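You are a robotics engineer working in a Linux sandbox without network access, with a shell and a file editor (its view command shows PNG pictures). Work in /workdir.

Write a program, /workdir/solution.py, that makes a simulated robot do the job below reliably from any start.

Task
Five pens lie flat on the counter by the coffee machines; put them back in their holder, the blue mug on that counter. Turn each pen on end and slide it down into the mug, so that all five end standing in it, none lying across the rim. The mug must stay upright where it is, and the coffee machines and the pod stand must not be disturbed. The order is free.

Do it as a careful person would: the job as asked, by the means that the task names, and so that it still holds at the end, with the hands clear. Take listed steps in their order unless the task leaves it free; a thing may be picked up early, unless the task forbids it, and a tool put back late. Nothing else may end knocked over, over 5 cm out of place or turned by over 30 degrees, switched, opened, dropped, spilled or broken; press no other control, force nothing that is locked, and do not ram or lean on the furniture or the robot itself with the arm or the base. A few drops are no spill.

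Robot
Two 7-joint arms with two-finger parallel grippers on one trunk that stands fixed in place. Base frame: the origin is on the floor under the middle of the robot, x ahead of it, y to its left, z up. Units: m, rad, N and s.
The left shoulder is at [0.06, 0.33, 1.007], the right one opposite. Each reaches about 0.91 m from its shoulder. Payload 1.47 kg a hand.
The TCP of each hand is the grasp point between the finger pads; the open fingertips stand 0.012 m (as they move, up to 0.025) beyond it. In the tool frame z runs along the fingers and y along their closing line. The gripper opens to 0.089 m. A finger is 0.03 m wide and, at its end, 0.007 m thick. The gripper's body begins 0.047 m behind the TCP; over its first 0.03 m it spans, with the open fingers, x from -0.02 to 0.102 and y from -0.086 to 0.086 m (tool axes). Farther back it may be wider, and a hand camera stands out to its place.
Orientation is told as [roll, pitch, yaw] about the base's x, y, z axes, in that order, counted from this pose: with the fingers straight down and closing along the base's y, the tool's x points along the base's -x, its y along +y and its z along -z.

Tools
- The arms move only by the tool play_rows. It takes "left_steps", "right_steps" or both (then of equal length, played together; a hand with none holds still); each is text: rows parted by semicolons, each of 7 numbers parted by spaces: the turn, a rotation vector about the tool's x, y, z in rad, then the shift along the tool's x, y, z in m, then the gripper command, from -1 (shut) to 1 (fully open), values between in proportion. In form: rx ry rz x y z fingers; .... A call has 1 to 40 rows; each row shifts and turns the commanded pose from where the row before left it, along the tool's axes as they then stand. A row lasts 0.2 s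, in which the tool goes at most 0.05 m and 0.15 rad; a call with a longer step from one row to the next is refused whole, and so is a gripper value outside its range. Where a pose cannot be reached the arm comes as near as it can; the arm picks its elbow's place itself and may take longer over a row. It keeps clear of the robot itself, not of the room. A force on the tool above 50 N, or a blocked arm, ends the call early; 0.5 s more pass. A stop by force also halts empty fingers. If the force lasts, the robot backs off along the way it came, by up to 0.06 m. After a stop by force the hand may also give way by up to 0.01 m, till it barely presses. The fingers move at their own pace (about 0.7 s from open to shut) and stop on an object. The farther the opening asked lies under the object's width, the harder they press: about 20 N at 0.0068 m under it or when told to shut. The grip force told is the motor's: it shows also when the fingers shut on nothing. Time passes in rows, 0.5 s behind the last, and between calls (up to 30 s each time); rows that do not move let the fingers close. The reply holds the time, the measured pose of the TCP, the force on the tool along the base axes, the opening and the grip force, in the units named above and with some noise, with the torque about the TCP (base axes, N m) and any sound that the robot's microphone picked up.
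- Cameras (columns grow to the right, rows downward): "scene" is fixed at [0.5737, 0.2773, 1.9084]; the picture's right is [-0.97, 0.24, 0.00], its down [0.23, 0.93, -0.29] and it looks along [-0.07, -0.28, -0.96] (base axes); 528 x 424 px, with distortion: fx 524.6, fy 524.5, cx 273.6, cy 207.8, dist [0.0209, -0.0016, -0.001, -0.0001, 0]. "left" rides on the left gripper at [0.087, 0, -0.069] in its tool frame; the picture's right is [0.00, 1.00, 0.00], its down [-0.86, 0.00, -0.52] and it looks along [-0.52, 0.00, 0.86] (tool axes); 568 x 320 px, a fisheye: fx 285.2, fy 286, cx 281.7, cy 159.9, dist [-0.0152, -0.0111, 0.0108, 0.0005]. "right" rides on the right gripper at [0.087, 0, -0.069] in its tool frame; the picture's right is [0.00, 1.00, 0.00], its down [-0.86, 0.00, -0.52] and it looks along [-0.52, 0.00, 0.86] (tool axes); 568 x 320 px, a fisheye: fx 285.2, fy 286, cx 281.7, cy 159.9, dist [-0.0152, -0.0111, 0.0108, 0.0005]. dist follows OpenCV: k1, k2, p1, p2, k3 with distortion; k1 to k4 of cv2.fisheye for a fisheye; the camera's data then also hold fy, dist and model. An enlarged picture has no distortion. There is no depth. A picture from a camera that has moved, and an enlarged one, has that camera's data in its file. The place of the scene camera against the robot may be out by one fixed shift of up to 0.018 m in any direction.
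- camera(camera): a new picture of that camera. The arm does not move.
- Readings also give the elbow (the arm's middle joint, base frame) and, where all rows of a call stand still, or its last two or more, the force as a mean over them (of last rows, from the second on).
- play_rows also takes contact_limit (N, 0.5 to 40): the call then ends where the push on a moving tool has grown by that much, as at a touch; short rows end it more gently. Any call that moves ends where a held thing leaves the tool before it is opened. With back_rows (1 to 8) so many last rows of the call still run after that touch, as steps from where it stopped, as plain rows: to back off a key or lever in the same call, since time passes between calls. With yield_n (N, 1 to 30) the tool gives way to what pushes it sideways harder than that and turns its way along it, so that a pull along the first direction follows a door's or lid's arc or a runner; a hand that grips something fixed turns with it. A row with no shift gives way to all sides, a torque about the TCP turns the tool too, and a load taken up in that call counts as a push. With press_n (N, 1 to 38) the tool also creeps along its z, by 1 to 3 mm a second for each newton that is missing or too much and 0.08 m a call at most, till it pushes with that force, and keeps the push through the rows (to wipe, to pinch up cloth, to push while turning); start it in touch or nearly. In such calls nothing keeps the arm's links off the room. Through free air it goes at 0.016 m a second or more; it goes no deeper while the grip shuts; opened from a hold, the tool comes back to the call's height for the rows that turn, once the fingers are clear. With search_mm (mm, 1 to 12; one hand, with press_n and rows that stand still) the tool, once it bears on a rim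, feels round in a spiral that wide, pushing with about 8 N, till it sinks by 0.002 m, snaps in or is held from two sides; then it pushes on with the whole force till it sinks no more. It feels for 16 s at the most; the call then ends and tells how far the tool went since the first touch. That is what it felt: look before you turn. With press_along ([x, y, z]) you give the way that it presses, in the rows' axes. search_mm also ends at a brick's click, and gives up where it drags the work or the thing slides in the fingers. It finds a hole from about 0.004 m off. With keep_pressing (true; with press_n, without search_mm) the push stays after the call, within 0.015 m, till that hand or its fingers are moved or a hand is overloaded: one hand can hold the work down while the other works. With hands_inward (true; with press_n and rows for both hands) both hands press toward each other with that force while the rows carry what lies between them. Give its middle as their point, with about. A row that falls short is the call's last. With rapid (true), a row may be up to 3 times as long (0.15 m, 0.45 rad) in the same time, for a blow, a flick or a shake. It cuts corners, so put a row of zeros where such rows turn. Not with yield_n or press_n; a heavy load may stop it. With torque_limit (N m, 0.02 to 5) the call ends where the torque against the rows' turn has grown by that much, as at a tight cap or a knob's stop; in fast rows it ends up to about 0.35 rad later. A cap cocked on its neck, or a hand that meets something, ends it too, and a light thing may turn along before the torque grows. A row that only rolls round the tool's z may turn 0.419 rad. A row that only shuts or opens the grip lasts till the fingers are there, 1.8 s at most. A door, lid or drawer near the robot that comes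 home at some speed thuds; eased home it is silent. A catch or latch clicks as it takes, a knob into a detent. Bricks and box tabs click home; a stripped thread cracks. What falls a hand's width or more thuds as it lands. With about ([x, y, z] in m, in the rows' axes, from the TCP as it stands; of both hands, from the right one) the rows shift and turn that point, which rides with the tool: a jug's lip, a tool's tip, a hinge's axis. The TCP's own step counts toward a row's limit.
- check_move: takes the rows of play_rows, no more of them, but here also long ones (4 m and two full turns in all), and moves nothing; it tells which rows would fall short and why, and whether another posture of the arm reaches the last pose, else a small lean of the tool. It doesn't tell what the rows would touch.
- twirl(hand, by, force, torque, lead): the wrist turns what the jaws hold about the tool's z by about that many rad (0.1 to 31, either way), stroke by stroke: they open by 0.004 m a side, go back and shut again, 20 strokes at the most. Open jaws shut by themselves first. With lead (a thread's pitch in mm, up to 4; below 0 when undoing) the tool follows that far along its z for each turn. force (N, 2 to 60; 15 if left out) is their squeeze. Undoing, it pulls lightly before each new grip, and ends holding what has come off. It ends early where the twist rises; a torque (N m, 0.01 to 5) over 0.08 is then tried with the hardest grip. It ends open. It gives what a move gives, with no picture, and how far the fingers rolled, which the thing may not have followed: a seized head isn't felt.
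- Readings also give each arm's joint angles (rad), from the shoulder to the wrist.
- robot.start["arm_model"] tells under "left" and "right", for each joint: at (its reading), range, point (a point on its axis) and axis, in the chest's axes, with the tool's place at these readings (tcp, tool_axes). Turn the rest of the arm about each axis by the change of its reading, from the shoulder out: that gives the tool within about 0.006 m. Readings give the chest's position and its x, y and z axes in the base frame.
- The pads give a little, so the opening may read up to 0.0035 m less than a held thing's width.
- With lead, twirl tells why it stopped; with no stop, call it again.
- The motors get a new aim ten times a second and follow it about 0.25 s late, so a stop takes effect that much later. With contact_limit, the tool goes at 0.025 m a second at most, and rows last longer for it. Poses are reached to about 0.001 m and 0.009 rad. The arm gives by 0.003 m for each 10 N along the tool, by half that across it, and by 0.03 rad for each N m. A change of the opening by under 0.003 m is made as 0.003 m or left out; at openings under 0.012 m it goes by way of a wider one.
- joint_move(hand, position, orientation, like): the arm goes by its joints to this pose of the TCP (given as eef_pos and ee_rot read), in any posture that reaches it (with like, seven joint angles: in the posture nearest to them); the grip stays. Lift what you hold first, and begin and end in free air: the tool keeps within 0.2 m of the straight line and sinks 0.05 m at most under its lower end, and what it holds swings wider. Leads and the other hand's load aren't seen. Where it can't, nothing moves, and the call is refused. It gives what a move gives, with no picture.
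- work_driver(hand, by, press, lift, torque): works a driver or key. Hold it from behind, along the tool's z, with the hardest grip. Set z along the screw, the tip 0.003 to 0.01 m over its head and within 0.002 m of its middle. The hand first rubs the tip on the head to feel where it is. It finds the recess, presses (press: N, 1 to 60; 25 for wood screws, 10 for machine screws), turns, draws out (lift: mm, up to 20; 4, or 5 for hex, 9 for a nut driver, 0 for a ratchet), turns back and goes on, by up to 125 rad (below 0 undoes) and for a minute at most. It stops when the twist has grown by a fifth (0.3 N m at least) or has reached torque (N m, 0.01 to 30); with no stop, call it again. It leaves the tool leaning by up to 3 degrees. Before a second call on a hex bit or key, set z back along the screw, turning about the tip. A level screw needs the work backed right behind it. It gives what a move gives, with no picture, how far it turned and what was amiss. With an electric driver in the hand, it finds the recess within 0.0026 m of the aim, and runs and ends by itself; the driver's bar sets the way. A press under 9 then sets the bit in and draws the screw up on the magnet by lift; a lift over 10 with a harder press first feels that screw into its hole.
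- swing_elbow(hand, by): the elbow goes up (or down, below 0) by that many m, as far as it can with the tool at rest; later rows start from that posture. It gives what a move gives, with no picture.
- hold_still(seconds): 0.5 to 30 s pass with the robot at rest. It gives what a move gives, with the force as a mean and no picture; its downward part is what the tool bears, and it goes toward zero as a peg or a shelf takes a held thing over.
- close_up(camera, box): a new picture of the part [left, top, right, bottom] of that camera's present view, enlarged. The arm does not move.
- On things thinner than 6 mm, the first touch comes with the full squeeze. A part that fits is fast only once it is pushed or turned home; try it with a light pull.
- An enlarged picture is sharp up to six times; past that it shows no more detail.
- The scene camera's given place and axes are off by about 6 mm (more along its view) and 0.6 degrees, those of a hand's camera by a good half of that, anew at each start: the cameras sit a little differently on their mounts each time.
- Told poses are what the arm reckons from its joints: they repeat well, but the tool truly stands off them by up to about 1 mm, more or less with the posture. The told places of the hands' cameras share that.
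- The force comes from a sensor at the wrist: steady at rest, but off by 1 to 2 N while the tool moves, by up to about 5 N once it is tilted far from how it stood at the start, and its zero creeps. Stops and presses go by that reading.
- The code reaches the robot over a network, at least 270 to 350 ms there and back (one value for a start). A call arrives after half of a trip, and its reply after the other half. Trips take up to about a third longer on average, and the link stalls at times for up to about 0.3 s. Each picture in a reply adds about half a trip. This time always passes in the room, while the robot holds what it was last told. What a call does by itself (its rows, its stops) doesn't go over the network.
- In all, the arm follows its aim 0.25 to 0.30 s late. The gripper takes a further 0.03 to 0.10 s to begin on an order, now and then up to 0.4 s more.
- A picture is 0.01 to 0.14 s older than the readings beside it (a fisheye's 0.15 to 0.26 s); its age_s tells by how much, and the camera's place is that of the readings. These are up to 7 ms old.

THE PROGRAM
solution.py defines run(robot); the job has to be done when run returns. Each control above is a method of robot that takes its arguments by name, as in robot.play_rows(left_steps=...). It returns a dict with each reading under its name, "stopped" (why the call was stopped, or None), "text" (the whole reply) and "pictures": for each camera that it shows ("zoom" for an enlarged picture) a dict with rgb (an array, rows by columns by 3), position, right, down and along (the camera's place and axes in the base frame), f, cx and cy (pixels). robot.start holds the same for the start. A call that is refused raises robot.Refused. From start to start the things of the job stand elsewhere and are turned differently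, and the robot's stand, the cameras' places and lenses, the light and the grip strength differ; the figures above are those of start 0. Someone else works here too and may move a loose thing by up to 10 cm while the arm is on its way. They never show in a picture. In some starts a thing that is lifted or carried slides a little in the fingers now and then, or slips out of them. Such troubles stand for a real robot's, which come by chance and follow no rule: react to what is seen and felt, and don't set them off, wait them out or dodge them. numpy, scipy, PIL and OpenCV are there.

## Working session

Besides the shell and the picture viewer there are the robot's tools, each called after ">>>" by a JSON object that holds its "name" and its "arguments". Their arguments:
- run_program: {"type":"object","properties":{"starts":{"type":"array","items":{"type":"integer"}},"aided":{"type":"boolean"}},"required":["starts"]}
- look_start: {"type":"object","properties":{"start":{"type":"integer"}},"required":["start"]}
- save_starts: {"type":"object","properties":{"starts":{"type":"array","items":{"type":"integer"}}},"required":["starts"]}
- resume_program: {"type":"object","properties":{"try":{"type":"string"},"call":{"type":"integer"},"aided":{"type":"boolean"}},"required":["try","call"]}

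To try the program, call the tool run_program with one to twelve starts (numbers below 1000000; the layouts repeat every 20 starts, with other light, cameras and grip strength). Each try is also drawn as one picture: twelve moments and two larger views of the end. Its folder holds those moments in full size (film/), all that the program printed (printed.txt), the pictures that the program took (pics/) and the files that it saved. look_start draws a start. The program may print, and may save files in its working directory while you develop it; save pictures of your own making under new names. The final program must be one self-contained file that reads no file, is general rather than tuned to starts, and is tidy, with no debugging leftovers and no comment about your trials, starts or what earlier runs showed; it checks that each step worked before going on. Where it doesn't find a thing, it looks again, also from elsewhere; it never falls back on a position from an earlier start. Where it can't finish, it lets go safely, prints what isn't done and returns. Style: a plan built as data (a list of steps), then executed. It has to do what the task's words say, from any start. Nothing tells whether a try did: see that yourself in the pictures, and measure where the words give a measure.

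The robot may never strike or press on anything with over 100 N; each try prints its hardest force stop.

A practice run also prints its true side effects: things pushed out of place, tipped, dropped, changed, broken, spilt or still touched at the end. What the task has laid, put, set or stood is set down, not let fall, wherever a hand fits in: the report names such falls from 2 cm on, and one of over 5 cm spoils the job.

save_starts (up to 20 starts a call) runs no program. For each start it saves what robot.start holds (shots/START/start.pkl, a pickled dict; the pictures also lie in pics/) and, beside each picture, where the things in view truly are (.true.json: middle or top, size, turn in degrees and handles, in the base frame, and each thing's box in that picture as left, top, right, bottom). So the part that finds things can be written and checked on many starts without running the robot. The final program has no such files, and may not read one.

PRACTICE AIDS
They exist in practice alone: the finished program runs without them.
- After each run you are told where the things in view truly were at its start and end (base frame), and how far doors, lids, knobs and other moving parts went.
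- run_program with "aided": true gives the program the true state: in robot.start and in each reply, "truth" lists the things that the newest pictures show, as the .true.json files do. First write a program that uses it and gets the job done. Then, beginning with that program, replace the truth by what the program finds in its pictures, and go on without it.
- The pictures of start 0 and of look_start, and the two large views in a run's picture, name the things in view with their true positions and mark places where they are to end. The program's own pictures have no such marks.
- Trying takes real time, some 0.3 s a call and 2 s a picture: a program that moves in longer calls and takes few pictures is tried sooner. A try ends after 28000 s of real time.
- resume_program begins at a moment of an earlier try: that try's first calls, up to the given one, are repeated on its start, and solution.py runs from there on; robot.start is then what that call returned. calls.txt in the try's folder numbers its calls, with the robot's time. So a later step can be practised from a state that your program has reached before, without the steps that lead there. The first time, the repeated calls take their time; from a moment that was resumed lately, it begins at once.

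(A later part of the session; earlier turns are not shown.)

>>> {"name": "run_program", "arguments": {"starts": [100,104,105,107,108,109,113,115,116,117,118,119]}}

```text
start 100: the program ran to its end; ended at 345 s after 137 calls; force stops 0; side effects: none; picture: runs/014_start100/film.png
truly, at the start (base frame, m): blue pen middle [0.735, 0.24, 0.915], turned 90.0 degrees; blue mug middle [0.707, -0.005, 0.958], turned 150.0 degrees; black pen middle [0.735, 0.18, 0.915], turned 90.0 degrees; red pen middle [0.735, 0.12, 0.915], turned 90.0 degrees; blue pen middle [0.625, -0.158, 0.915], turned -90.0 degrees; black pen middle [0.625, -0.218, 0.915], turned -90.0 degrees
truly, at the end (base frame, m): blue pen middle [0.747, -0.015, 0.984], turned -95.0 degrees; blue mug middle [0.707, -0.005, 0.958], turned 150.0 degrees; black pen middle [0.732, -0.028, 0.98], turned -87.0 degrees; red pen middle [0.729, -0.04, 0.985], turned -93.0 degrees; blue pen middle [0.732, -0.007, 0.977], turned -146.0 degrees; black pen middle [0.744, -0.028, 0.984], turned 93.0 degrees; dishwasher cancel key middle [0.524, 0.064, 0.826], slid to -0.0 (shut 0.0, open 0.002)
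truly, parts that move: dishwasher cancel key slides from 0 (shut) to 2 (open) mm: -0 at the start, -0 to -0 on the way, -0 at the end; carafe brewer lid turns from 0 (shut) to 75 (open) degrees: -0 at the start, -0 to -0 on the way, -0 at the end; carafe brewer sixteen oz key slides from 0 (shut) to 2 (open) mm: -0 at the start, -0 to -0 on the way, -0 at the end; carafe brewer twelve oz key slides from 0 (shut) to 2 (open) mm: -0 at the start, -0 to -0 on the way, -0 at the end; carafe brewer twenty-two oz key slides from 0 (shut) to 2 (open) mm: -0 at the start, -0 to -0 on the way, -0 at the end; pod brewer six oz key slides from 0 (shut) to 2 (open) mm: -0 at the start, -0 to -0 on the way, -0 at the end; pod brewer lid turns from 0 (shut) to 75 (open) degrees: -0 at the start, -0 to -0 on the way, -0 at the end; pod brewer eight oz key slides from 0 (shut) to 2 (open) mm: -0 at the start, -0 to -0 on the way, -0 at the end
Setback: a pen is no longer where it was.
All pens are in the mug.

start 104: the program ran to its end; ended at 388 s after 162 calls; force stops 0; side effects: none; picture: runs/014_start104/film.png
truly, at the start (base frame, m): blue pen middle [0.685, 0.19, 0.915], turned 90.0 degrees; blue mug middle [0.623, -0.038, 0.958], turned 61.0 degrees; black pen middle [0.685, 0.13, 0.915], turned 90.0 degrees; red pen middle [0.685, 0.07, 0.915], turned 90.0 degrees; blue pen middle [0.575, -0.208, 0.915], turned -90.0 degrees; black pen middle [0.575, -0.268, 0.915], turned -90.0 degrees; dishwasher cancel key middle [0.474, 0.014, 0.826], slid to -0.0 (shut 0.0, open 0.002); dishwasher start key middle [0.474, -0.056, 0.826], slid to -0.0 (shut 0.0, open 0.002)
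truly, at the end (base frame, m): blue pen middle [0.62, -0.064, 0.976], turned -97.0 degrees; blue mug middle [0.623, -0.038, 0.958], turned 61.0 degrees; black pen middle [0.623, -0.077, 0.984], turned -103.0 degrees; red pen middle [0.621, -0.054, 0.979], turned -106.0 degrees; blue pen middle [0.632, -0.06, 0.98], turned 111.0 degrees; black pen middle [0.636, -0.046, 0.984], turned 91.0 degrees; morning roast coffee pod middle [0.848, -0.177, 1.208], turned -148.0 degrees; morning roast coffee pod middle [0.848, -0.177, 1.147], turned -149.0 degrees; dishwasher start key middle [0.474, -0.056, 0.826], slid to -0.0 (shut 0.0, open 0.002); decaf coffee pod middle [0.889, -0.243, 1.208], turned 32.0 degrees; vanilla coffee pod middle [0.848, -0.177, 1.024], turned -148.0 degrees
truly, parts that move: dishwasher cancel key slides from 0 (shut) to 2 (open) mm: -0 at the start, -0 to -0 on the way, -0 at the end; dishwasher start key slides from 0 (shut) to 2 (open) mm: -0 at the start, -0 to -0 on the way, -0 at the end; pod carousel rack turns from 0 (shut) to 360 (open) degrees: -0 at the start, -0 to -0 on the way, -0 at the end; pod brewer ten oz key slides from 0 (shut) to 2 (open) mm: -0 at the start, -0 to -0 on the way, -0 at the end; pod brewer lid turns from 0 (shut) to 75 (open) degrees: -0 at the start, -0 to -0 on the way, -0 at the end; pod brewer eight oz key slides from 0 (shut) to 2 (open) mm: -0 at the start, -0 to -0 on the way, -0 at the end; pod brewer six oz key slides from 0 (shut) to 2 (open) mm: -0 at the start, -0 to -0 on the way, -0 at the end; carafe brewer lid turns from 0 (shut) to 75 (open) degrees: -0 at the start, -0 to -0 on the way, -0 at the end
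Setback: the left arm did not get there (stopped in row 13 (left hand): the held thing left the tool; the commanded pose is now the measured one).
Setback: the left arm did not get there (stopped in row 8 (left hand): the held thing left the tool; the commanded pose is now the measured one).
All pens are in the mug.

start 105: the program ran to its end; ended at 358 s after 145 calls; force stops 0; side effects: none; picture: runs/014_start105/film.png
truly, at the start (base frame, m): blue pen middle [0.685, 0.19, 0.915], turned 90.0 degrees; blue mug middle [0.667, -0.071, 0.958], turned 173.0 degrees; black pen middle [0.685, 0.13, 0.915], turned 90.0 degrees; red pen middle [0.685, 0.07, 0.915], turned 90.0 degrees; blue pen middle [0.575, -0.208, 0.915], turned -90.0 degrees; black pen middle [0.575, -0.268, 0.915], turned -90.0 degrees; dishwasher cancel key middle [0.474, 0.014, 0.826], slid to -0.0 (shut 0.0, open 0.002)
truly, at the end (base frame, m): blue pen middle [0.694, -0.084, 0.977], turned -103.0 degrees; blue mug middle [0.667, -0.071, 0.958], turned 173.0 degrees; black pen middle [0.693, -0.073, 0.978], turned -99.0 degrees; red pen middle [0.697, -0.095, 0.983], turned -100.0 degrees; blue pen middle [0.708, -0.077, 0.982], turned 84.0 degrees; black pen middle [0.705, -0.066, 0.982], turned 90.0 degrees; morning roast coffee pod middle [0.848, -0.177, 1.208], turned -148.0 degrees; morning roast coffee pod middle [0.848, -0.177, 1.147], turned -149.0 degrees; dishwasher start key middle [0.474, -0.056, 0.826], slid to -0.0 (shut 0.0, open 0.002); decaf coffee pod middle [0.889, -0.243, 1.208], turned 32.0 degrees; vanilla coffee pod middle [0.848, -0.177, 1.024], turned -148.0 degrees
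truly, parts that move: dishwasher cancel key slides from 0 (shut) to 2 (open) mm: -0 at the start, -0 to -0 on the way, -0 at the end; dishwasher start key slides from 0 (shut) to 2 (open) mm: -0 at the start, -0 to -0 on the way, -0 at the end; pod carousel rack turns from 0 (shut) to 360 (open) degrees: -0 at the start, -0 to -0 on the way, -0 at the end; pod brewer ten oz key slides from 0 (shut) to 2 (open) mm: -0 at the start, -0 to -0 on the way, -0 at the end; pod brewer lid turns from 0 (shut) to 75 (open) degrees: -0 at the start, -0 to -0 on the way, -0 at the end; pod brewer eight oz key slides from 0 (shut) to 2 (open) mm: -0 at the start, -0 to -0 on the way, -0 at the end; carafe brewer lid turns from 0 (shut) to 75 (open) degrees: -0 at the start, -0 to -0 on the way, -0 at the end; carafe brewer sixteen oz key slides from 0 (shut) to 2 (open) mm: -0 at the start, -0 to -0 on the way, -0 at the end
Setback: the right arm did not get there (stopped in row 9 (right hand): the held thing left the tool; the commanded pose is now the measured one).
All pens are in the mug.

start 107: the program ran to its end; ended at 355 s after 145 calls; force stops 0; side effects: none; picture: runs/014_start107/film.png
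truly, at the start (base frame, m): blue pen middle [0.685, 0.29, 0.915], turned 90.0 degrees; blue mug middle [0.625, 0.042, 0.958], turned -13.0 degrees; black pen middle [0.685, 0.23, 0.915], turned 90.0 degrees; red pen middle [0.685, 0.17, 0.915], turned 90.0 degrees; blue pen middle [0.575, -0.108, 0.915], turned -90.0 degrees; black pen middle [0.575, -0.168, 0.915], turned -90.0 degrees; dishwasher start key middle [0.474, 0.044, 0.826], slid to -0.0 (shut 0.0, open 0.002); dishwasher cancel key middle [0.474, 0.114, 0.826], slid to -0.0 (shut 0.0, open 0.002)
truly, at the end (base frame, m): blue pen middle [0.617, 0.029, 0.979], turned -71.0 degrees; blue mug middle [0.625, 0.042, 0.958], turned -13.0 degrees; black pen middle [0.616, 0.05, 0.976], turned -105.0 degrees; red pen middle [0.607, 0.031, 0.985], turned -114.0 degrees; blue pen middle [0.609, 0.065, 0.979], turned 97.0 degrees; black pen middle [0.621, 0.061, 0.981], turned 101.0 degrees; dishwasher cancel key middle [0.474, 0.114, 0.826], slid to -0.0 (shut 0.0, open 0.002); dishwasher start key middle [0.474, 0.044, 0.826], slid to -0.0 (shut 0.0, open 0.002); glass carafe middle [0.838, 0.299, 1.008], turned 155.0 degrees; morning roast coffee pod middle [0.848, -0.077, 1.208], turned -148.0 degrees; morning roast coffee pod middle [0.848, -0.077, 1.147], turned -149.0 degrees
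truly, parts that move: dishwasher start key slides from 0 (shut) to 2 (open) mm: -0 at the start, -0 to -0 on the way, -0 at the end; dishwasher cancel key slides from 0 (shut) to 2 (open) mm: -0 at the start, -0 to -0 on the way, -0 at the end; carafe brewer lid turns from 0 (shut) to 75 (open) degrees: -0 at the start, -0 to -0 on the way, -0 at the end; carafe brewer sixteen oz key slides from 0 (shut) to 2 (open) mm: -0 at the start, -0 to -0 on the way, -0 at the end; carafe brewer twenty-two oz key slides from 0 (shut) to 2 (open) mm: -0 at the start, -0 to -0 on the way, -0 at the end; carafe brewer twelve oz key slides from 0 (shut) to 2 (open) mm: -0 at the start, -0 to -0 on the way, -0 at the end; pod brewer six oz key slides from 0 (shut) to 2 (open) mm: -0 at the start, -0 to -0 on the way, -0 at the end; pod brewer lid turns from 0 (shut) to 75 (open) degrees: -0 at the start, -0 to -0 on the way, -0 at the end
Setback: the left arm did not get there (stopped in row 13 (left hand): the held thing left the tool; the commanded pose is now the measured one).
All pens are in the mug.

start 108: the program ran to its end; ended at 322 s after 124 calls; force stops 0; side effects: none; picture: runs/014_start108/film.png
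truly, at the start (base frame, m): blue pen middle [0.685, 0.24, 0.915], turned 90.0 degrees; blue mug middle [0.642, 0.021, 0.958], turned 78.0 degrees; black pen middle [0.685, 0.18, 0.915], turned 90.0 degrees; red pen middle [0.685, 0.12, 0.915], turned 90.0 degrees; blue pen middle [0.575, -0.158, 0.915], turned -90.0 degrees; black pen middle [0.575, -0.218, 0.915], turned -90.0 degrees
truly, at the end (base frame, m): blue pen middle [0.659, 0.005, 0.982], turned -95.0 degrees; blue mug middle [0.642, 0.021, 0.958], turned 78.0 degrees; black pen middle [0.642, -0.008, 0.976], turned -97.0 degrees; red pen middle [0.644, -0.022, 0.984], turned -96.0 degrees; blue pen middle [0.654, 0.015, 0.98], turned 97.0 degrees; black pen middle [0.655, -0.006, 0.98], turned 98.0 degrees; morning roast coffee pod middle [0.848, -0.127, 1.208], turned -148.0 degrees; morning roast coffee pod middle [0.848, -0.127, 1.147], turned -149.0 degrees; dishwasher cancel key middle [0.474, 0.064, 0.826], slid to -0.0 (shut 0.0, open 0.002); glass carafe middle [0.838, 0.249, 1.008], turned 155.0 degrees; decaf coffee pod middle [0.889, -0.193, 1.208], turned 32.0 degrees
truly, parts that move: dishwasher cancel key slides from 0 (shut) to 2 (open) mm: -0 at the start, -0 to -0 on the way, -0 at the end; carafe brewer lid turns from 0 (shut) to 75 (open) degrees: -0 at the start, -0 to -0 on the way, -0 at the end; carafe brewer sixteen oz key slides from 0 (shut) to 2 (open) mm: -0 at the start, -0 to -0 on the way, -0 at the end; carafe brewer twelve oz key slides from 0 (shut) to 2 (open) mm: -0 at the start, -0 to -0 on the way, -0 at the end; carafe brewer twenty-two oz key slides from 0 (shut) to 2 (open) mm: -0 at the start, -0 to -0 on the way, -0 at the end; pod brewer six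 oz key slides from 0 (shut) to 2 (open) mm: -0 at the start, -0 to -0 on the way, -0 at the end; pod brewer lid turns from 0 (shut) to 75 (open) degrees: -0 at the start, -0 to -0 on the way, -0 at the end; pod brewer eight oz key slides from 0 (shut) to 2 (open) mm: -0 at the start, -0 to -0 on the way, -0 at the end
All pens are in the mug.

start 109: the program ran to its end; ended at 438 s after 184 calls; force stops 0; side effects: none; picture: runs/014_start109/film.png
truly, at the start (base frame, m): blue pen middle [0.685, 0.19, 0.915], turned 90.0 degrees; blue mug middle [0.577, -0.031, 0.958], turned -36.0 degrees; black pen middle [0.685, 0.13, 0.915], turned 90.0 degrees; red pen middle [0.685, 0.07, 0.915], turned 90.0 degrees; blue pen middle [0.575, -0.208, 0.915], turned -90.0 degrees; black pen middle [0.575, -0.268, 0.915], turned -90.0 degrees; freezer door middle [0.629, 0.867, 1.24], turned to 0.0 degrees (shut 0.0, open 112.0); dishwasher start key middle [0.474, -0.056, 0.826], slid to -0.0 (shut 0.0, open 0.002); dishwasher cancel key middle [0.474, 0.014, 0.826], slid to -0.0 (shut 0.0, open 0.002)
truly, at the end (base frame, m): blue pen middle [0.573, -0.016, 0.981], turned -107.0 degrees; blue mug middle [0.577, -0.031, 0.958], turned -36.0 degrees; black pen middle [0.58, -0.033, 0.983], turned -103.0 degrees; red pen middle [0.566, -0.034, 0.977], turned -110.0 degrees; blue pen middle [0.58, -0.023, 0.98], turned 94.0 degrees; black pen middle [0.584, -0.013, 0.983], turned 101.0 degrees; morning roast coffee pod middle [0.848, -0.176, 1.208], turned -148.0 degrees; morning roast coffee pod middle [0.848, -0.176, 1.147], turned -149.0 degrees; dishwasher start key middle [0.474, -0.056, 0.826], slid to -0.0 (shut 0.0, open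 0.002); decaf coffee pod middle [0.889, -0.242, 1.208], turned 32.0 degrees; vanilla coffee pod middle [0.848, -0.176, 1.024], turned -148.0 degrees
truly, parts that move: freezer door turns from 0 (shut) to 112 (open) degrees: 0 at the start, 0 to 0 on the way, 0 at the end; dishwasher start key slides from 0 (shut) to 2 (open) mm: -0 at the start, -0 to -0 on the way, -0 at the end; dishwasher cancel key slides from 0 (shut) to 2 (open) mm: -0 at the start, -0 to -0 on the way, -0 at the end; pod carousel rack turns from 0 (shut) to 360 (open) degrees: -0 at the start, -0 to -0 on the way, -0 at the end; pod brewer ten oz key slides from 0 (shut) to 2 (open) mm: -0 at the start, -0 to -0 on the way, -0 at the end; pod brewer lid turns from 0 (shut) to 75 (open) degrees: -0 at the start, -0 to -0 on the way, -0 at the end; pod brewer eight oz key slides from 0 (shut) to 2 (open) mm: -0 at the start, -0 to -0 on the way, -0 at the end; pod brewer six oz key slides from 0 (shut) to 2 (open) mm: -0 at the start, -0 to -0 on the way, -0 at the end
Setback: the right arm did not get there (stopped in row 4 (right hand): the held thing left the tool; the commanded pose is now the measured one).
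Setback: the left arm did not get there (stopped in row 5 (left hand): the held thing left the tool; the commanded pose is now the measured one).
All pens are in the mug.

start 113: the program ran to its end; ended at 360 s after 145 calls; force stops 0; side effects: none; picture: runs/014_start113/film.png
truly, at the start (base frame, m): blue pen middle [0.685, 0.24, 0.915], turned 90.0 degrees; blue mug middle [0.631, 0.019, 0.958], turned -58.0 degrees; black pen middle [0.685, 0.18, 0.915], turned 90.0 degrees; red pen middle [0.685, 0.12, 0.915], turned 90.0 degrees; blue pen middle [0.575, -0.158, 0.915], turned -90.0 degrees; black pen middle [0.575, -0.218, 0.915], turned -90.0 degrees
truly, at the end (base frame, m): blue pen middle [0.643, 0.035, 0.982], turned -103.0 degrees; blue mug middle [0.631, 0.019, 0.958], turned -58.0 degrees; black pen middle [0.624, 0.03, 0.98], turned -87.0 degrees; red pen middle [0.63, 0.012, 0.983], turned -112.0 degrees; blue pen middle [0.632, 0.044, 0.977], turned 133.0 degrees; black pen middle [0.639, 0.021, 0.983], turned 96.0 degrees; morning roast coffee pod middle [0.848, -0.127, 1.208], turned -148.0 degrees; morning roast coffee pod middle [0.848, -0.127, 1.147], turned -149.0 degrees; dishwasher cancel key middle [0.474, 0.064, 0.826], slid to -0.0 (shut 0.0, open 0.002); glass carafe middle [0.838, 0.249, 1.008], turned 155.0 degrees; decaf coffee pod middle [0.889, -0.193, 1.208], turned 32.0 degrees
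truly, parts that move: dishwasher cancel key slides from 0 (shut) to 2 (open) mm: -0 at the start, -0 to -0 on the way, -0 at the end; carafe brewer lid turns from 0 (shut) to 75 (open) degrees: -0 at the start, -0 to -0 on the way, -0 at the end; carafe brewer sixteen oz key slides from 0 (shut) to 2 (open) mm: -0 at the start, -0 to -0 on the way, -0 at the end; carafe brewer twelve oz key slides from 0 (shut) to 2 (open) mm: -0 at the start, -0 to -0 on the way, -0 at the end; carafe brewer twenty-two oz key slides from 0 (shut) to 2 (open) mm: -0 at the start, -0 to -0 on the way, -0 at the end; pod brewer six oz key slides from 0 (shut) to 2 (open) mm: -0 at the start, -0 to -0 on the way, -0 at the end; pod brewer lid turns from 0 (shut) to 75 (open) degrees: -0 at the start, -0 to -0 on the way, -0 at the end; pod brewer eight oz key slides from 0 (shut) to 2 (open) mm: -0 at the start, -0 to -0 on the way, -0 at the end
Setback: the left arm did not get there (stopped in row 9 (left hand): the held thing left the tool; the commanded pose is now the measured one).
All pens are in the mug.

start 115: the program ran to its end; ended at 395 s after 163 calls; force stops 0; side effects: none; picture: runs/014_start115/film.png
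truly, at the start (base frame, m): blue pen middle [0.685, 0.24, 0.915], turned 90.0 degrees; blue mug middle [0.706, 0.018, 0.958], turned 66.0 degrees; black pen middle [0.685, 0.18, 0.915], turned 90.0 degrees; red pen middle [0.685, 0.12, 0.915], turned 90.0 degrees; blue pen middle [0.575, -0.158, 0.915], turned -90.0 degrees; black pen middle [0.575, -0.218, 0.915], turned -90.0 degrees
truly, at the end (base frame, m): blue pen middle [0.719, -0.007, 0.983], turned -96.0 degrees; blue mug middle [0.706, 0.018, 0.958], turned 66.0 degrees; black pen middle [0.713, -0.018, 0.984], turned -96.0 degrees; red pen middle [0.706, -0.005, 0.979], turned -94.0 degrees; blue pen middle [0.707, 0.005, 0.976], turned 84.0 degrees; black pen middle [0.709, 0.017, 0.98], turned -150.0 degrees; morning roast coffee pod middle [0.848, -0.127, 1.208], turned -148.0 degrees; morning roast coffee pod middle [0.848, -0.127, 1.147], turned -149.0 degrees; dishwasher cancel key middle [0.474, 0.064, 0.826], slid to -0.0 (shut 0.0, open 0.002); glass carafe middle [0.838, 0.249, 1.008], turned 155.0 degrees; decaf coffee pod middle [0.889, -0.193, 1.208], turned 32.0 degrees
truly, parts that move: dishwasher cancel key slides from 0 (shut) to 2 (open) mm: -0 at the start, -0 to -0 on the way, -0 at the end; carafe brewer lid turns from 0 (shut) to 75 (open) degrees: -0 at the start, -0 to -0 on the way, -0 at the end; carafe brewer sixteen oz key slides from 0 (shut) to 2 (open) mm: -0 at the start, -0 to -0 on the way, -0 at the end; carafe brewer twelve oz key slides from 0 (shut) to 2 (open) mm: -0 at the start, -0 to -0 on the way, -0 at the end; carafe brewer twenty-two oz key slides from 0 (shut) to 2 (open) mm: -0 at the start, -0 to -0 on the way, -0 at the end; pod brewer six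 oz key slides from 0 (shut) to 2 (open) mm: -0 at the start, -0 to -0 on the way, -0 at the end; pod brewer lid turns from 0 (shut) to 75 (open) degrees: -0 at the start, -0 to -0 on the way, -0 at the end; pod brewer eight oz key slides from 0 (shut) to 2 (open) mm: -0 at the start, -0 to -0 on the way, -0 at the end
Setback: the right arm did not get there (stopped in row 4 (right hand): the held thing left the tool; the commanded pose is now the measured one).
Setback: the right arm did not get there (stopped in row 9 (right hand): the held thing left the tool; the commanded pose is now the measured one).
All pens are in the mug.

start 116: the program ran to its end; ended at 360 s after 150 calls; force stops 0; side effects: none; picture: runs/014_start116/film.png
truly, at the start (base frame, m): blue pen middle [0.685, 0.29, 0.915], turned 90.0 degrees; blue mug middle [0.597, 0.077, 0.958], turned 109.0 degrees; black pen middle [0.685, 0.23, 0.915], turned 90.0 degrees; red pen middle [0.685, 0.17, 0.915], turned 90.0 degrees; blue pen middle [0.575, -0.108, 0.915], turned -90.0 degrees; black pen middle [0.575, -0.168, 0.915], turned -90.0 degrees; dishwasher start key middle [0.474, 0.044, 0.826], slid to -0.0 (shut 0.0, open 0.002)
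truly, at the end (base frame, m): blue pen middle [0.626, 0.059, 0.984], turned -93.0 degrees; blue mug middle [0.597, 0.077, 0.958], turned 109.0 degrees; black pen middle [0.623, 0.049, 0.983], turned -94.0 degrees; red pen middle [0.614, 0.041, 0.981], turned -94.0 degrees; blue pen middle [0.616, 0.077, 0.982], turned 102.0 degrees; black pen middle [0.618, 0.067, 0.98], turned 96.0 degrees; dishwasher cancel key middle [0.474, 0.114, 0.826], slid to -0.0 (shut 0.0, open 0.002); dishwasher start key middle [0.474, 0.044, 0.826], slid to -0.0 (shut 0.0, open 0.002); glass carafe middle [0.838, 0.299, 1.008], turned 155.0 degrees; morning roast coffee pod middle [0.848, -0.077, 1.208], turned -148.0 degrees; morning roast coffee pod middle [0.848, -0.077, 1.147], turned -149.0 degrees
truly, parts that move: dishwasher start key slides from 0 (shut) to 2 (open) mm: -0 at the start, -0 to -0 on the way, -0 at the end; dishwasher cancel key slides from 0 (shut) to 2 (open) mm: -0 at the start, -0 to -0 on the way, -0 at the end; carafe brewer lid turns from 0 (shut) to 75 (open) degrees: -0 at the start, -0 to -0 on the way, -0 at the end; carafe brewer sixteen oz key slides from 0 (shut) to 2 (open) mm: -0 at the start, -0 to -0 on the way, -0 at the end; carafe brewer twelve oz key slides from 0 (shut) to 2 (open) mm: -0 at the start, -0 to -0 on the way, -0 at the end; carafe brewer twenty-two oz key slides from 0 (shut) to 2 (open) mm: -0 at the start, -0 to -0 on the way, -0 at the end; pod brewer six oz key slides from 0 (shut) to 2 (open) mm: -0 at the start, -0 to -0 on the way, -0 at the end; pod brewer lid turns from 0 (shut) to 75 (open) degrees: -0 at the start, -0 to -0 on the way, -0 at the end
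All pens are in the mug.

start 117: the program ran to its end; ended at 347 s after 145 calls; force stops 0; side effects: none; picture: runs/014_start117/film.png
truly, at the start (base frame, m): blue pen middle [0.685, 0.24, 0.915], turned 90.0 degrees; blue mug middle [0.596, 0.01, 0.958], turned 169.0 degrees; black pen middle [0.685, 0.18, 0.915], turned 90.0 degrees; red pen middle [0.685, 0.12, 0.915], turned 90.0 degrees; blue pen middle [0.575, -0.158, 0.915], turned -90.0 degrees; black pen middle [0.575, -0.218, 0.915], turned -90.0 degrees
truly, at the end (base frame, m): blue pen middle [0.62, -0.013, 0.982], turned -86.0 degrees; blue mug middle [0.596, 0.01, 0.958], turned 169.0 degrees; black pen middle [0.624, 0.006, 0.976], turned -109.0 degrees; red pen middle [0.617, 0.001, 0.981], turned -94.0 degrees; blue pen middle [0.619, 0.023, 0.985], turned 98.0 degrees; black pen middle [0.63, 0.019, 0.98], turned 99.0 degrees; morning roast coffee pod middle [0.848, -0.126, 1.208], turned -148.0 degrees; morning roast coffee pod middle [0.848, -0.126, 1.147], turned -149.0 degrees; dishwasher cancel key middle [0.474, 0.064, 0.826], slid to -0.0 (shut 0.0, open 0.002); glass carafe middle [0.838, 0.249, 1.008], turned 155.0 degrees; decaf coffee pod middle [0.889, -0.192, 1.208], turned 32.0 degrees
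truly, parts that move: dishwasher cancel key slides from 0 (shut) to 2 (open) mm: -0 at the start, -0 to -0 on the way, -0 at the end; carafe brewer lid turns from 0 (shut) to 75 (open) degrees: -0 at the start, -0 to -0 on the way, -0 at the end; carafe brewer sixteen oz key slides from 0 (shut) to 2 (open) mm: -0 at the start, -0 to -0 on the way, -0 at the end; carafe brewer twelve oz key slides from 0 (shut) to 2 (open) mm: -0 at the start, -0 to -0 on the way, -0 at the end; carafe brewer twenty-two oz key slides from 0 (shut) to 2 (open) mm: -0 at the start, -0 to -0 on the way, -0 at the end; pod brewer six oz key slides from 0 (shut) to 2 (open) mm: -0 at the start, -0 to -0 on the way, -0 at the end; pod brewer lid turns from 0 (shut) to 75 (open) degrees: -0 at the start, -0 to -0 on the way, -0 at the end; pod brewer eight oz key slides from 0 (shut) to 2 (open) mm: -0 at the start, -0 to -0 on the way, -0 at the end
Setback: the left arm did not get there (stopped in row 9 (left hand): the held thing left the tool; the commanded pose is now the measured one).
All pens are in the mug.

start 118: the program ran to its end; ended at 369 s after 146 calls; force stops 0; side effects: none; picture: runs/014_start118/film.png
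truly, at the start (base frame, m): blue pen middle [0.735, 0.24, 0.915], turned 90.0 degrees; blue mug middle [0.637, 0.02, 0.958], turned -67.0 degrees; black pen middle [0.735, 0.18, 0.915], turned 90.0 degrees; red pen middle [0.735, 0.12, 0.915], turned 90.0 degrees; blue pen middle [0.625, -0.158, 0.915], turned -90.0 degrees; black pen middle [0.625, -0.218, 0.915], turned -90.0 degrees
truly, at the end (base frame, m): blue pen middle [0.645, 0.026, 0.981], turned -76.0 degrees; blue mug middle [0.637, 0.02, 0.958], turned -67.0 degrees; black pen middle [0.653, 0.032, 0.984], turned -97.0 degrees; red pen middle [0.636, 0.017, 0.98], turned -112.0 degrees; blue pen middle [0.642, 0.052, 0.98], turned 98.0 degrees; black pen middle [0.639, 0.04, 0.976], turned 104.0 degrees; dishwasher cancel key middle [0.524, 0.064, 0.826], slid to -0.0 (shut 0.0, open 0.002)
truly, parts that move: dishwasher cancel key slides from 0 (shut) to 2 (open) mm: -0 at the start, -0 to -0 on the way, -0 at the end; carafe brewer lid turns from 0 (shut) to 75 (open) degrees: -0 at the start, -0 to -0 on the way, -0 at the end; carafe brewer sixteen oz key slides from 0 (shut) to 2 (open) mm: -0 at the start, -0 to -0 on the way, -0 at the end; carafe brewer twelve oz key slides from 0 (shut) to 2 (open) mm: -0 at the start, -0 to -0 on the way, -0 at the end; carafe brewer twenty-two oz key slides from 0 (shut) to 2 (open) mm: -0 at the start, -0 to -0 on the way, -0 at the end; pod brewer six oz key slides from 0 (shut) to 2 (open) mm: -0 at the start, -0 to -0 on the way, -0 at the end; pod brewer lid turns from 0 (shut) to 75 (open) degrees: -0 at the start, -0 to -0 on the way, -0 at the end; pod brewer eight oz key slides from 0 (shut) to 2 (open) mm: -0 at the start, -0 to -0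 on the way, -0 at the end
All pens are in the mug.

start 119: the program ran to its end; ended at 700 s after 348 calls; force stops 0; side effects: none; picture: runs/014_start119/film.png
truly, at the start (base frame, m): blue pen middle [0.685, 0.29, 0.915], turned 90.0 degrees; blue mug middle [0.582, 0.091, 0.958], turned 168.0 degrees; black pen middle [0.685, 0.23, 0.915], turned 90.0 degrees; red pen middle [0.685, 0.17, 0.915], turned 90.0 degrees; blue pen middle [0.575, -0.108, 0.915], turned -90.0 degrees; black pen middle [0.575, -0.168, 0.915], turned -90.0 degrees; dishwasher start key middle [0.474, 0.044, 0.826], slid to -0.0 (shut 0.0, open 0.002)
truly, at the end (base frame, m): blue pen middle [0.594, 0.065, 0.983], turned -80.0 degrees; blue mug middle [0.582, 0.091, 0.958], turned 168.0 degrees; black pen middle [0.623, 0.079, 0.984], turned -51.0 degrees; red pen middle [0.685, 0.17, 0.915], turned 90.0 degrees; blue pen middle [0.661, -0.065, 0.98], turned 103.0 degrees; black pen middle [0.617, 0.092, 0.98], turned 79.0 degrees; dishwasher cancel key middle [0.474, 0.114, 0.826], slid to -0.0 (shut 0.0, open 0.002); dishwasher start key middle [0.474, 0.044, 0.826], slid to -0.0 (shut 0.0, open 0.002); glass carafe middle [0.838, 0.299, 1.008], turned 155.0 degrees; morning roast coffee pod middle [0.848, -0.077, 1.208], turned -148.0 degrees
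truly, parts that move: dishwasher start key slides from 0 (shut) to 2 (open) mm: -0 at the start, -0 to -0 on the way, -0 at the end; dishwasher cancel key slides from 0 (shut) to 2 (open) mm: -0 at the start, -0 to -0 on the way, -0 at the end; carafe brewer lid turns from 0 (shut) to 75 (open) degrees: -0 at the start, -0 to -0 on the way, -0 at the end; carafe brewer sixteen oz key slides from 0 (shut) to 2 (open) mm: -0 at the start, -0 to -0 on the way, -0 at the end; carafe brewer twelve oz key slides from 0 (shut) to 2 (open) mm: -0 at the start, -0 to -0 on the way, -0 at the end; carafe brewer twenty-two oz key slides from 0 (shut) to 2 (open) mm: -0 at the start, -0 to -0 on the way, -0 at the end; pod brewer six oz key slides from 0 (shut) to 2 (open) mm: -0 at the start, -0 to -0 on the way, -0 at the end; pod brewer lid turns from 0 (shut) to 75 (open) degrees: -0 at the start, -0 to -0 on the way, -0 at the end
Setback: the left arm did not get there (stopped in row 5 (left hand): the held thing left the tool; the commanded pose is now the measured one).
Setback: a pen is no longer where it was.
Setback: the right arm did not get there (stopped in row 11 (right hand): the held thing left the tool; the commanded pose is now the measured one).
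Setback: the right arm did not get there (stopped in row 32 (right hand): the held thing left the tool; the commanded pose is now the measured one).
Setback: a pen is no longer where it was.
Setback: a pen is no longer where it was.
Setback: a pen is no longer where it was.
Setback: a pen is no longer where it was.
Setback: a pen is no longer where it was.
Setback: a pen is no longer where it was.
Setback: a pen is no longer where it was.
Setback: a pen is no longer where it was.
Setback: a pen is no longer where it was.
Setback: a pen is no longer where it was.
Setback: a pen is no longer where it was.
Setback: a pen is no longer where it was.
Setback: a pen is no longer where it was.
Setback: a pen is no longer where it was.
Setback: a pen is no longer where it was.
Setback: a pen is no longer where it was.
Not done: 2 of the pens could not be stood in the mug.
```

View /workdir/runs/014_start119/film.png

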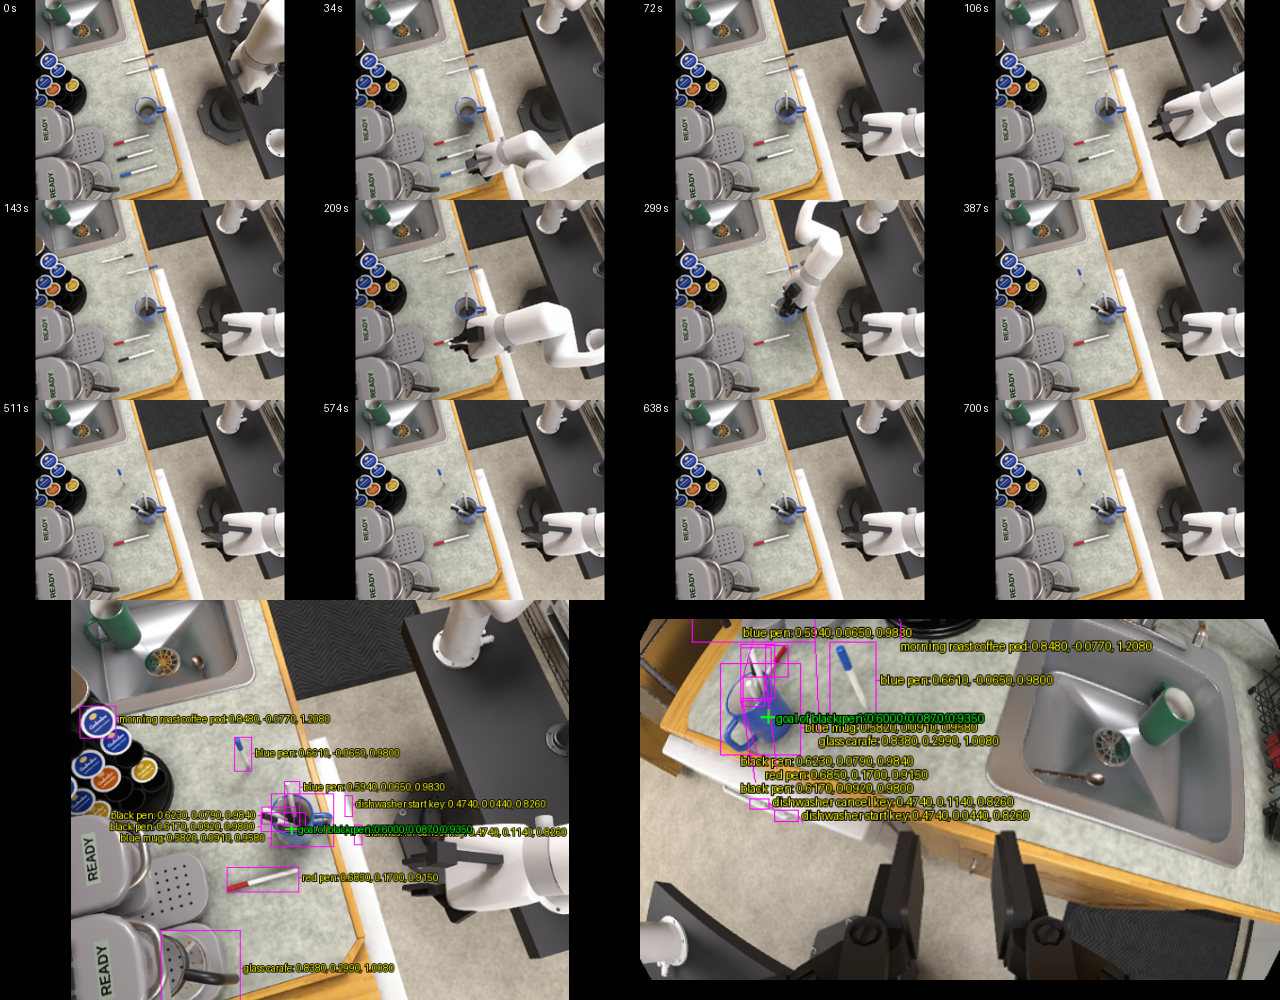

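```bash
cd /workdir/runs/014_start119; ls . film; ls pics | wc -l; sed -n 1,190p calls.txt | cut -c1-110 | sed -n 75,175p
```

```text
.:
calls.txt
film
film.png
pics
printed.txt
solution.py

film:
00_0s.png
01_34s.png
02_72s.png
03_106s.png
04_143s.png
05_209s.png
06_299s.png
07_387s.png
08_511s.png
09_574s.png
10_638s.png
11_700s.png
220
75 147.0 s play_rows
76 147.3 s camera
77 148.4 s play_rows
78 155.6 s play_rows
79 155.9 s camera
80 158.4 s play_rows
81 159.4 s play_rows
82 160.8 s play_rows
83 163.7 s play_rows
84 164.9 s play_rows
85 167.1 s play_rows
86 169.2 s play_rows
87 170.8 s joint_move
88 171.1 s camera
89 171.5 s camera
90 172.2 s camera
91 179.4 s check_move
92 179.7 s check_move
93 180.0 s check_move
94 180.6 s check_move
95 180.8 s check_move
96 183.8 s play_rows
97 184.1 s camera
98 186.1 s play_rows
99 193.2 s play_rows
100 193.5 s camera
101 196.0 s play_rows
102 197.0 s play_rows
103 198.2 s play_rows
104 201.6 s play_rows
105 208.6 s play_rows
106 208.9 s camera
107 211.7 s play_rows
108 215.7 s play_rows
109 216.0 s camera
110 220.6 s play_rows
111 221.8 s play_rows
112 223.9 s play_rows
113 226.5 s play_rows
114 230.2 s joint_move
115 230.5 s camera
116 230.9 s camera
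117 231.6 s camera
118 241.7 s play_rows
119 242.0 s camera
120 243.9 s play_rows
121 251.1 s play_rows
122 251.4 s camera
123 253.9 s play_rows
124 254.9 s play_rows
125 256.3 s play_rows
126 257.5 s play_rows
127 258.9 s play_rows
128 259.9 s play_rows
129 261.3 s play_rows
130 262.4 s play_rows
131 263.9 s play_rows
132 264.9 s play_rows
133 266.5 s play_rows
134 269.9 s play_rows
135 278.4 s play_rows
136 278.6 s camera
137 281.6 s play_rows
138 285.6 s play_rows
139 285.9 s camera
140 288.9 s play_rows
141 291.3 s play_rows
142 298.9 s play_rows
143 300.1 s play_rows
144 302.4 s play_rows
145 305.2 s play_rows
146 310.4 s joint_move
147 310.7 s camera
148 311.1 s camera
149 311.8 s camera
150 321.2 s play_rows
151 321.5 s camera
152 322.7 s play_rows
153 330.1 s play_rows
154 330.4 s camera
155 332.9 s play_rows
156 333.9 s play_rows
157 335.1 s play_rows
158 336.3 s play_rows
159 337.3 s play_rows
160 338.3 s play_rows
161 339.7 s play_rows
162 340.9 s play_rows
163 342.2 s play_rows
164 343.2 s play_rows
165 344.4 s play_rows
166 348.4 s play_rows
167 355.5 s play_rows
168 356.6 s play_rows
169 358.9 s play_rows
170 361.4 s play_rows
171 366.2 s joint_move
172 366.5 s camera
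173 366.9 s camera
174 367.7 s camera
175 375.8 s check_move
```

```bash
cd /workdir/runs/014_start119; sed -n 175,200p calls.txt | tr '\n' ';'; ls pics | grep png | sed -n 30,60p | tr '\n' ' '; cat ../../dev/mont.py; cat ../../dev/replay.py | head -50
```

```text
175 375.8 s check_move;176 376.3 s check_move;177 376.6 s check_move;178 379.6 s play_rows;179 379.9 s camera;180 382.3 s play_rows;181 384.7 s play_rows;182 386.1 s joint_move;183 386.4 s camera;184 386.8 s camera;185 387.5 s camera;186 394.6 s check_move;187 395.2 s check_move;188 395.6 s check_move;189 398.6 s play_rows;190 398.9 s camera;191 401.2 s play_rows;192 403.8 s play_rows;193 405.1 s joint_move;194 405.4 s camera;195 405.9 s camera;196 406.5 s camera;197 414.3 s check_move;198 414.9 s check_move;199 415.3 s check_move;200 419.1 s play_rows;110_scene.png 118_left.png 121_left.png 129_left.png 132_left.png 139_left.png 140_right.png 141_scene.png 143_right.png 147_right.png 163_right.png 166_right.png 175_left.png 176_right.png 177_scene.png 179_right.png 183_right.png 202_left.png 203_right.png 205_scene.png 210_right.png 214_left.png 215_right.png 216_scene.png 221_right.png 225_left.png 226_right.png 227_scene.png 232_right.png 236_left.png 237_right.png import sys,cv2,numpy as np
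cols=int(sys.argv[1]); w=int(sys.argv[2]); fs=sys.argv[3:]
ims=[]
for f in fs:
    im=cv2.imread(f); s=w/im.shape[1]; im=cv2.resize(im,None,fx=s,fy=s,interpolation=cv2.INTER_AREA)
    cv2.putText(im,'/'.join(f.split('/')[-3::2])[-26:-4],(3,13),0,0.45,(0,255,255),1); ims.append(im)
rows=[]
for i in range(0,len(ims),cols):
    r=ims[i:i+cols]; H=max(a.shape[0] for a in r)
    row=np.zeros((H,w*cols,3),np.uint8)
    for j,a in enumerate(r): row[:a.shape[0],j*w:j*w+a.shape[1]]=a[:,:w]
    rows.append(row)
cv2.imwrite('/workdir/m0.png',np.vstack(rows))
import os
for f in('p1_head.py','p2_see.py','p3_room.py'): exec(open('/workdir/dev/'+f).read())
import re,json,glob
def LOG(*a): global last; last=a
def looks(run):
    """yield (step, grasp, hand, view, pose, last in-hand truth)"""
    d='/workdir/runs/'+run; pics={h:sorted(glob.glob(f'{d}/pics/*_{h}.png'))[2:] for h in SIDE}; eye={}; step=g=T=None
    for l in open(d+'/log.txt'):
        w=l.split()
        if w[0]=='eye': eye[w[1]]=np.array(json.loads(l[l.index('['):]))/1000
        if w[0]=='step':
            step=w[1]
            if len(w)>3: g=Grasp(w[2],int(w[3]),float(w[4]),deg(float(w[5])),deg(float(w[6])))
        if w[0]=='T':
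            m=re.search(r'\) \[(.*)\]',l)
            if m:
                v=np.array(m.group(1).replace('.',' ').split(),float)
                if np.linalg.norm(v)<90 and abs(v[1])<12: T=v
        if w[0]=='look':
            h=w[1]; p,r=[np.array(json.loads(x)) for x in re.findall(r'\[.*?\]',l)]; pose=Pose(p,Rotation.from_rotvec(r).as_matrix()); f=pics[h].pop(0)
            def mk(f=f,pose=pose,h=h,width=float(w[-1])):
                cam=json.load(open(f[:-3]+'json')); cam['rgb']=cv2.imread(f)[:,:,::-1]
                v=View(cam,pose.rot@eye[h])
                for box in hand_boxes(width)[:3]: v.hide(pose.to_base(grid(*box.T)))
                return v
            yield step,g,h,mk,pose,T,f
            if step=='AIM': step='AIM2'
if __name__=='__main__':
    import sys,time
    for run in sys.argv[1:]:
        out=[]
        for step,g,h,mk,pose,T,f in looks(run):
            if step=='AIM':
                t=time.time(); r=held_pen(mk(),pose,g); t=time.time()-t
                out.append('%.2f y%.0f(%.0f) e(%.0f,%.0f)'%(last[1],r.mean(0)[1]*1000,T[1],*(r.mean(0)*1000-T)[[0,2]]))
        print(run,' | '.join(out),'%.1fs'%t)
```

```bash
cd /workdir/runs/014_start119/pics; python ../../../dev/mont.py 2 700 202_left.png 203_right.png 205_scene.png 210_right.png; cat 203_right.json; ls ../../014_start119/pics | grep -v png | head -3
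```

```text
{"position": [0.4558, -0.2775, 1.3109], "right": [0.3109, -0.9504, 0.0026], "down": [-0.9093, -0.2981, -0.2905], "along": [0.2768, 0.0879, -0.9569], "f": 285.2, "cx": 281.7, "cy": 159.9, "fy": 286.0, "dist": [-0.0152, -0.0111, 0.0108, 0.0005], "model": "fisheye", "age_s": 0.183}000_left.json
000_right.json
000_scene.json
```

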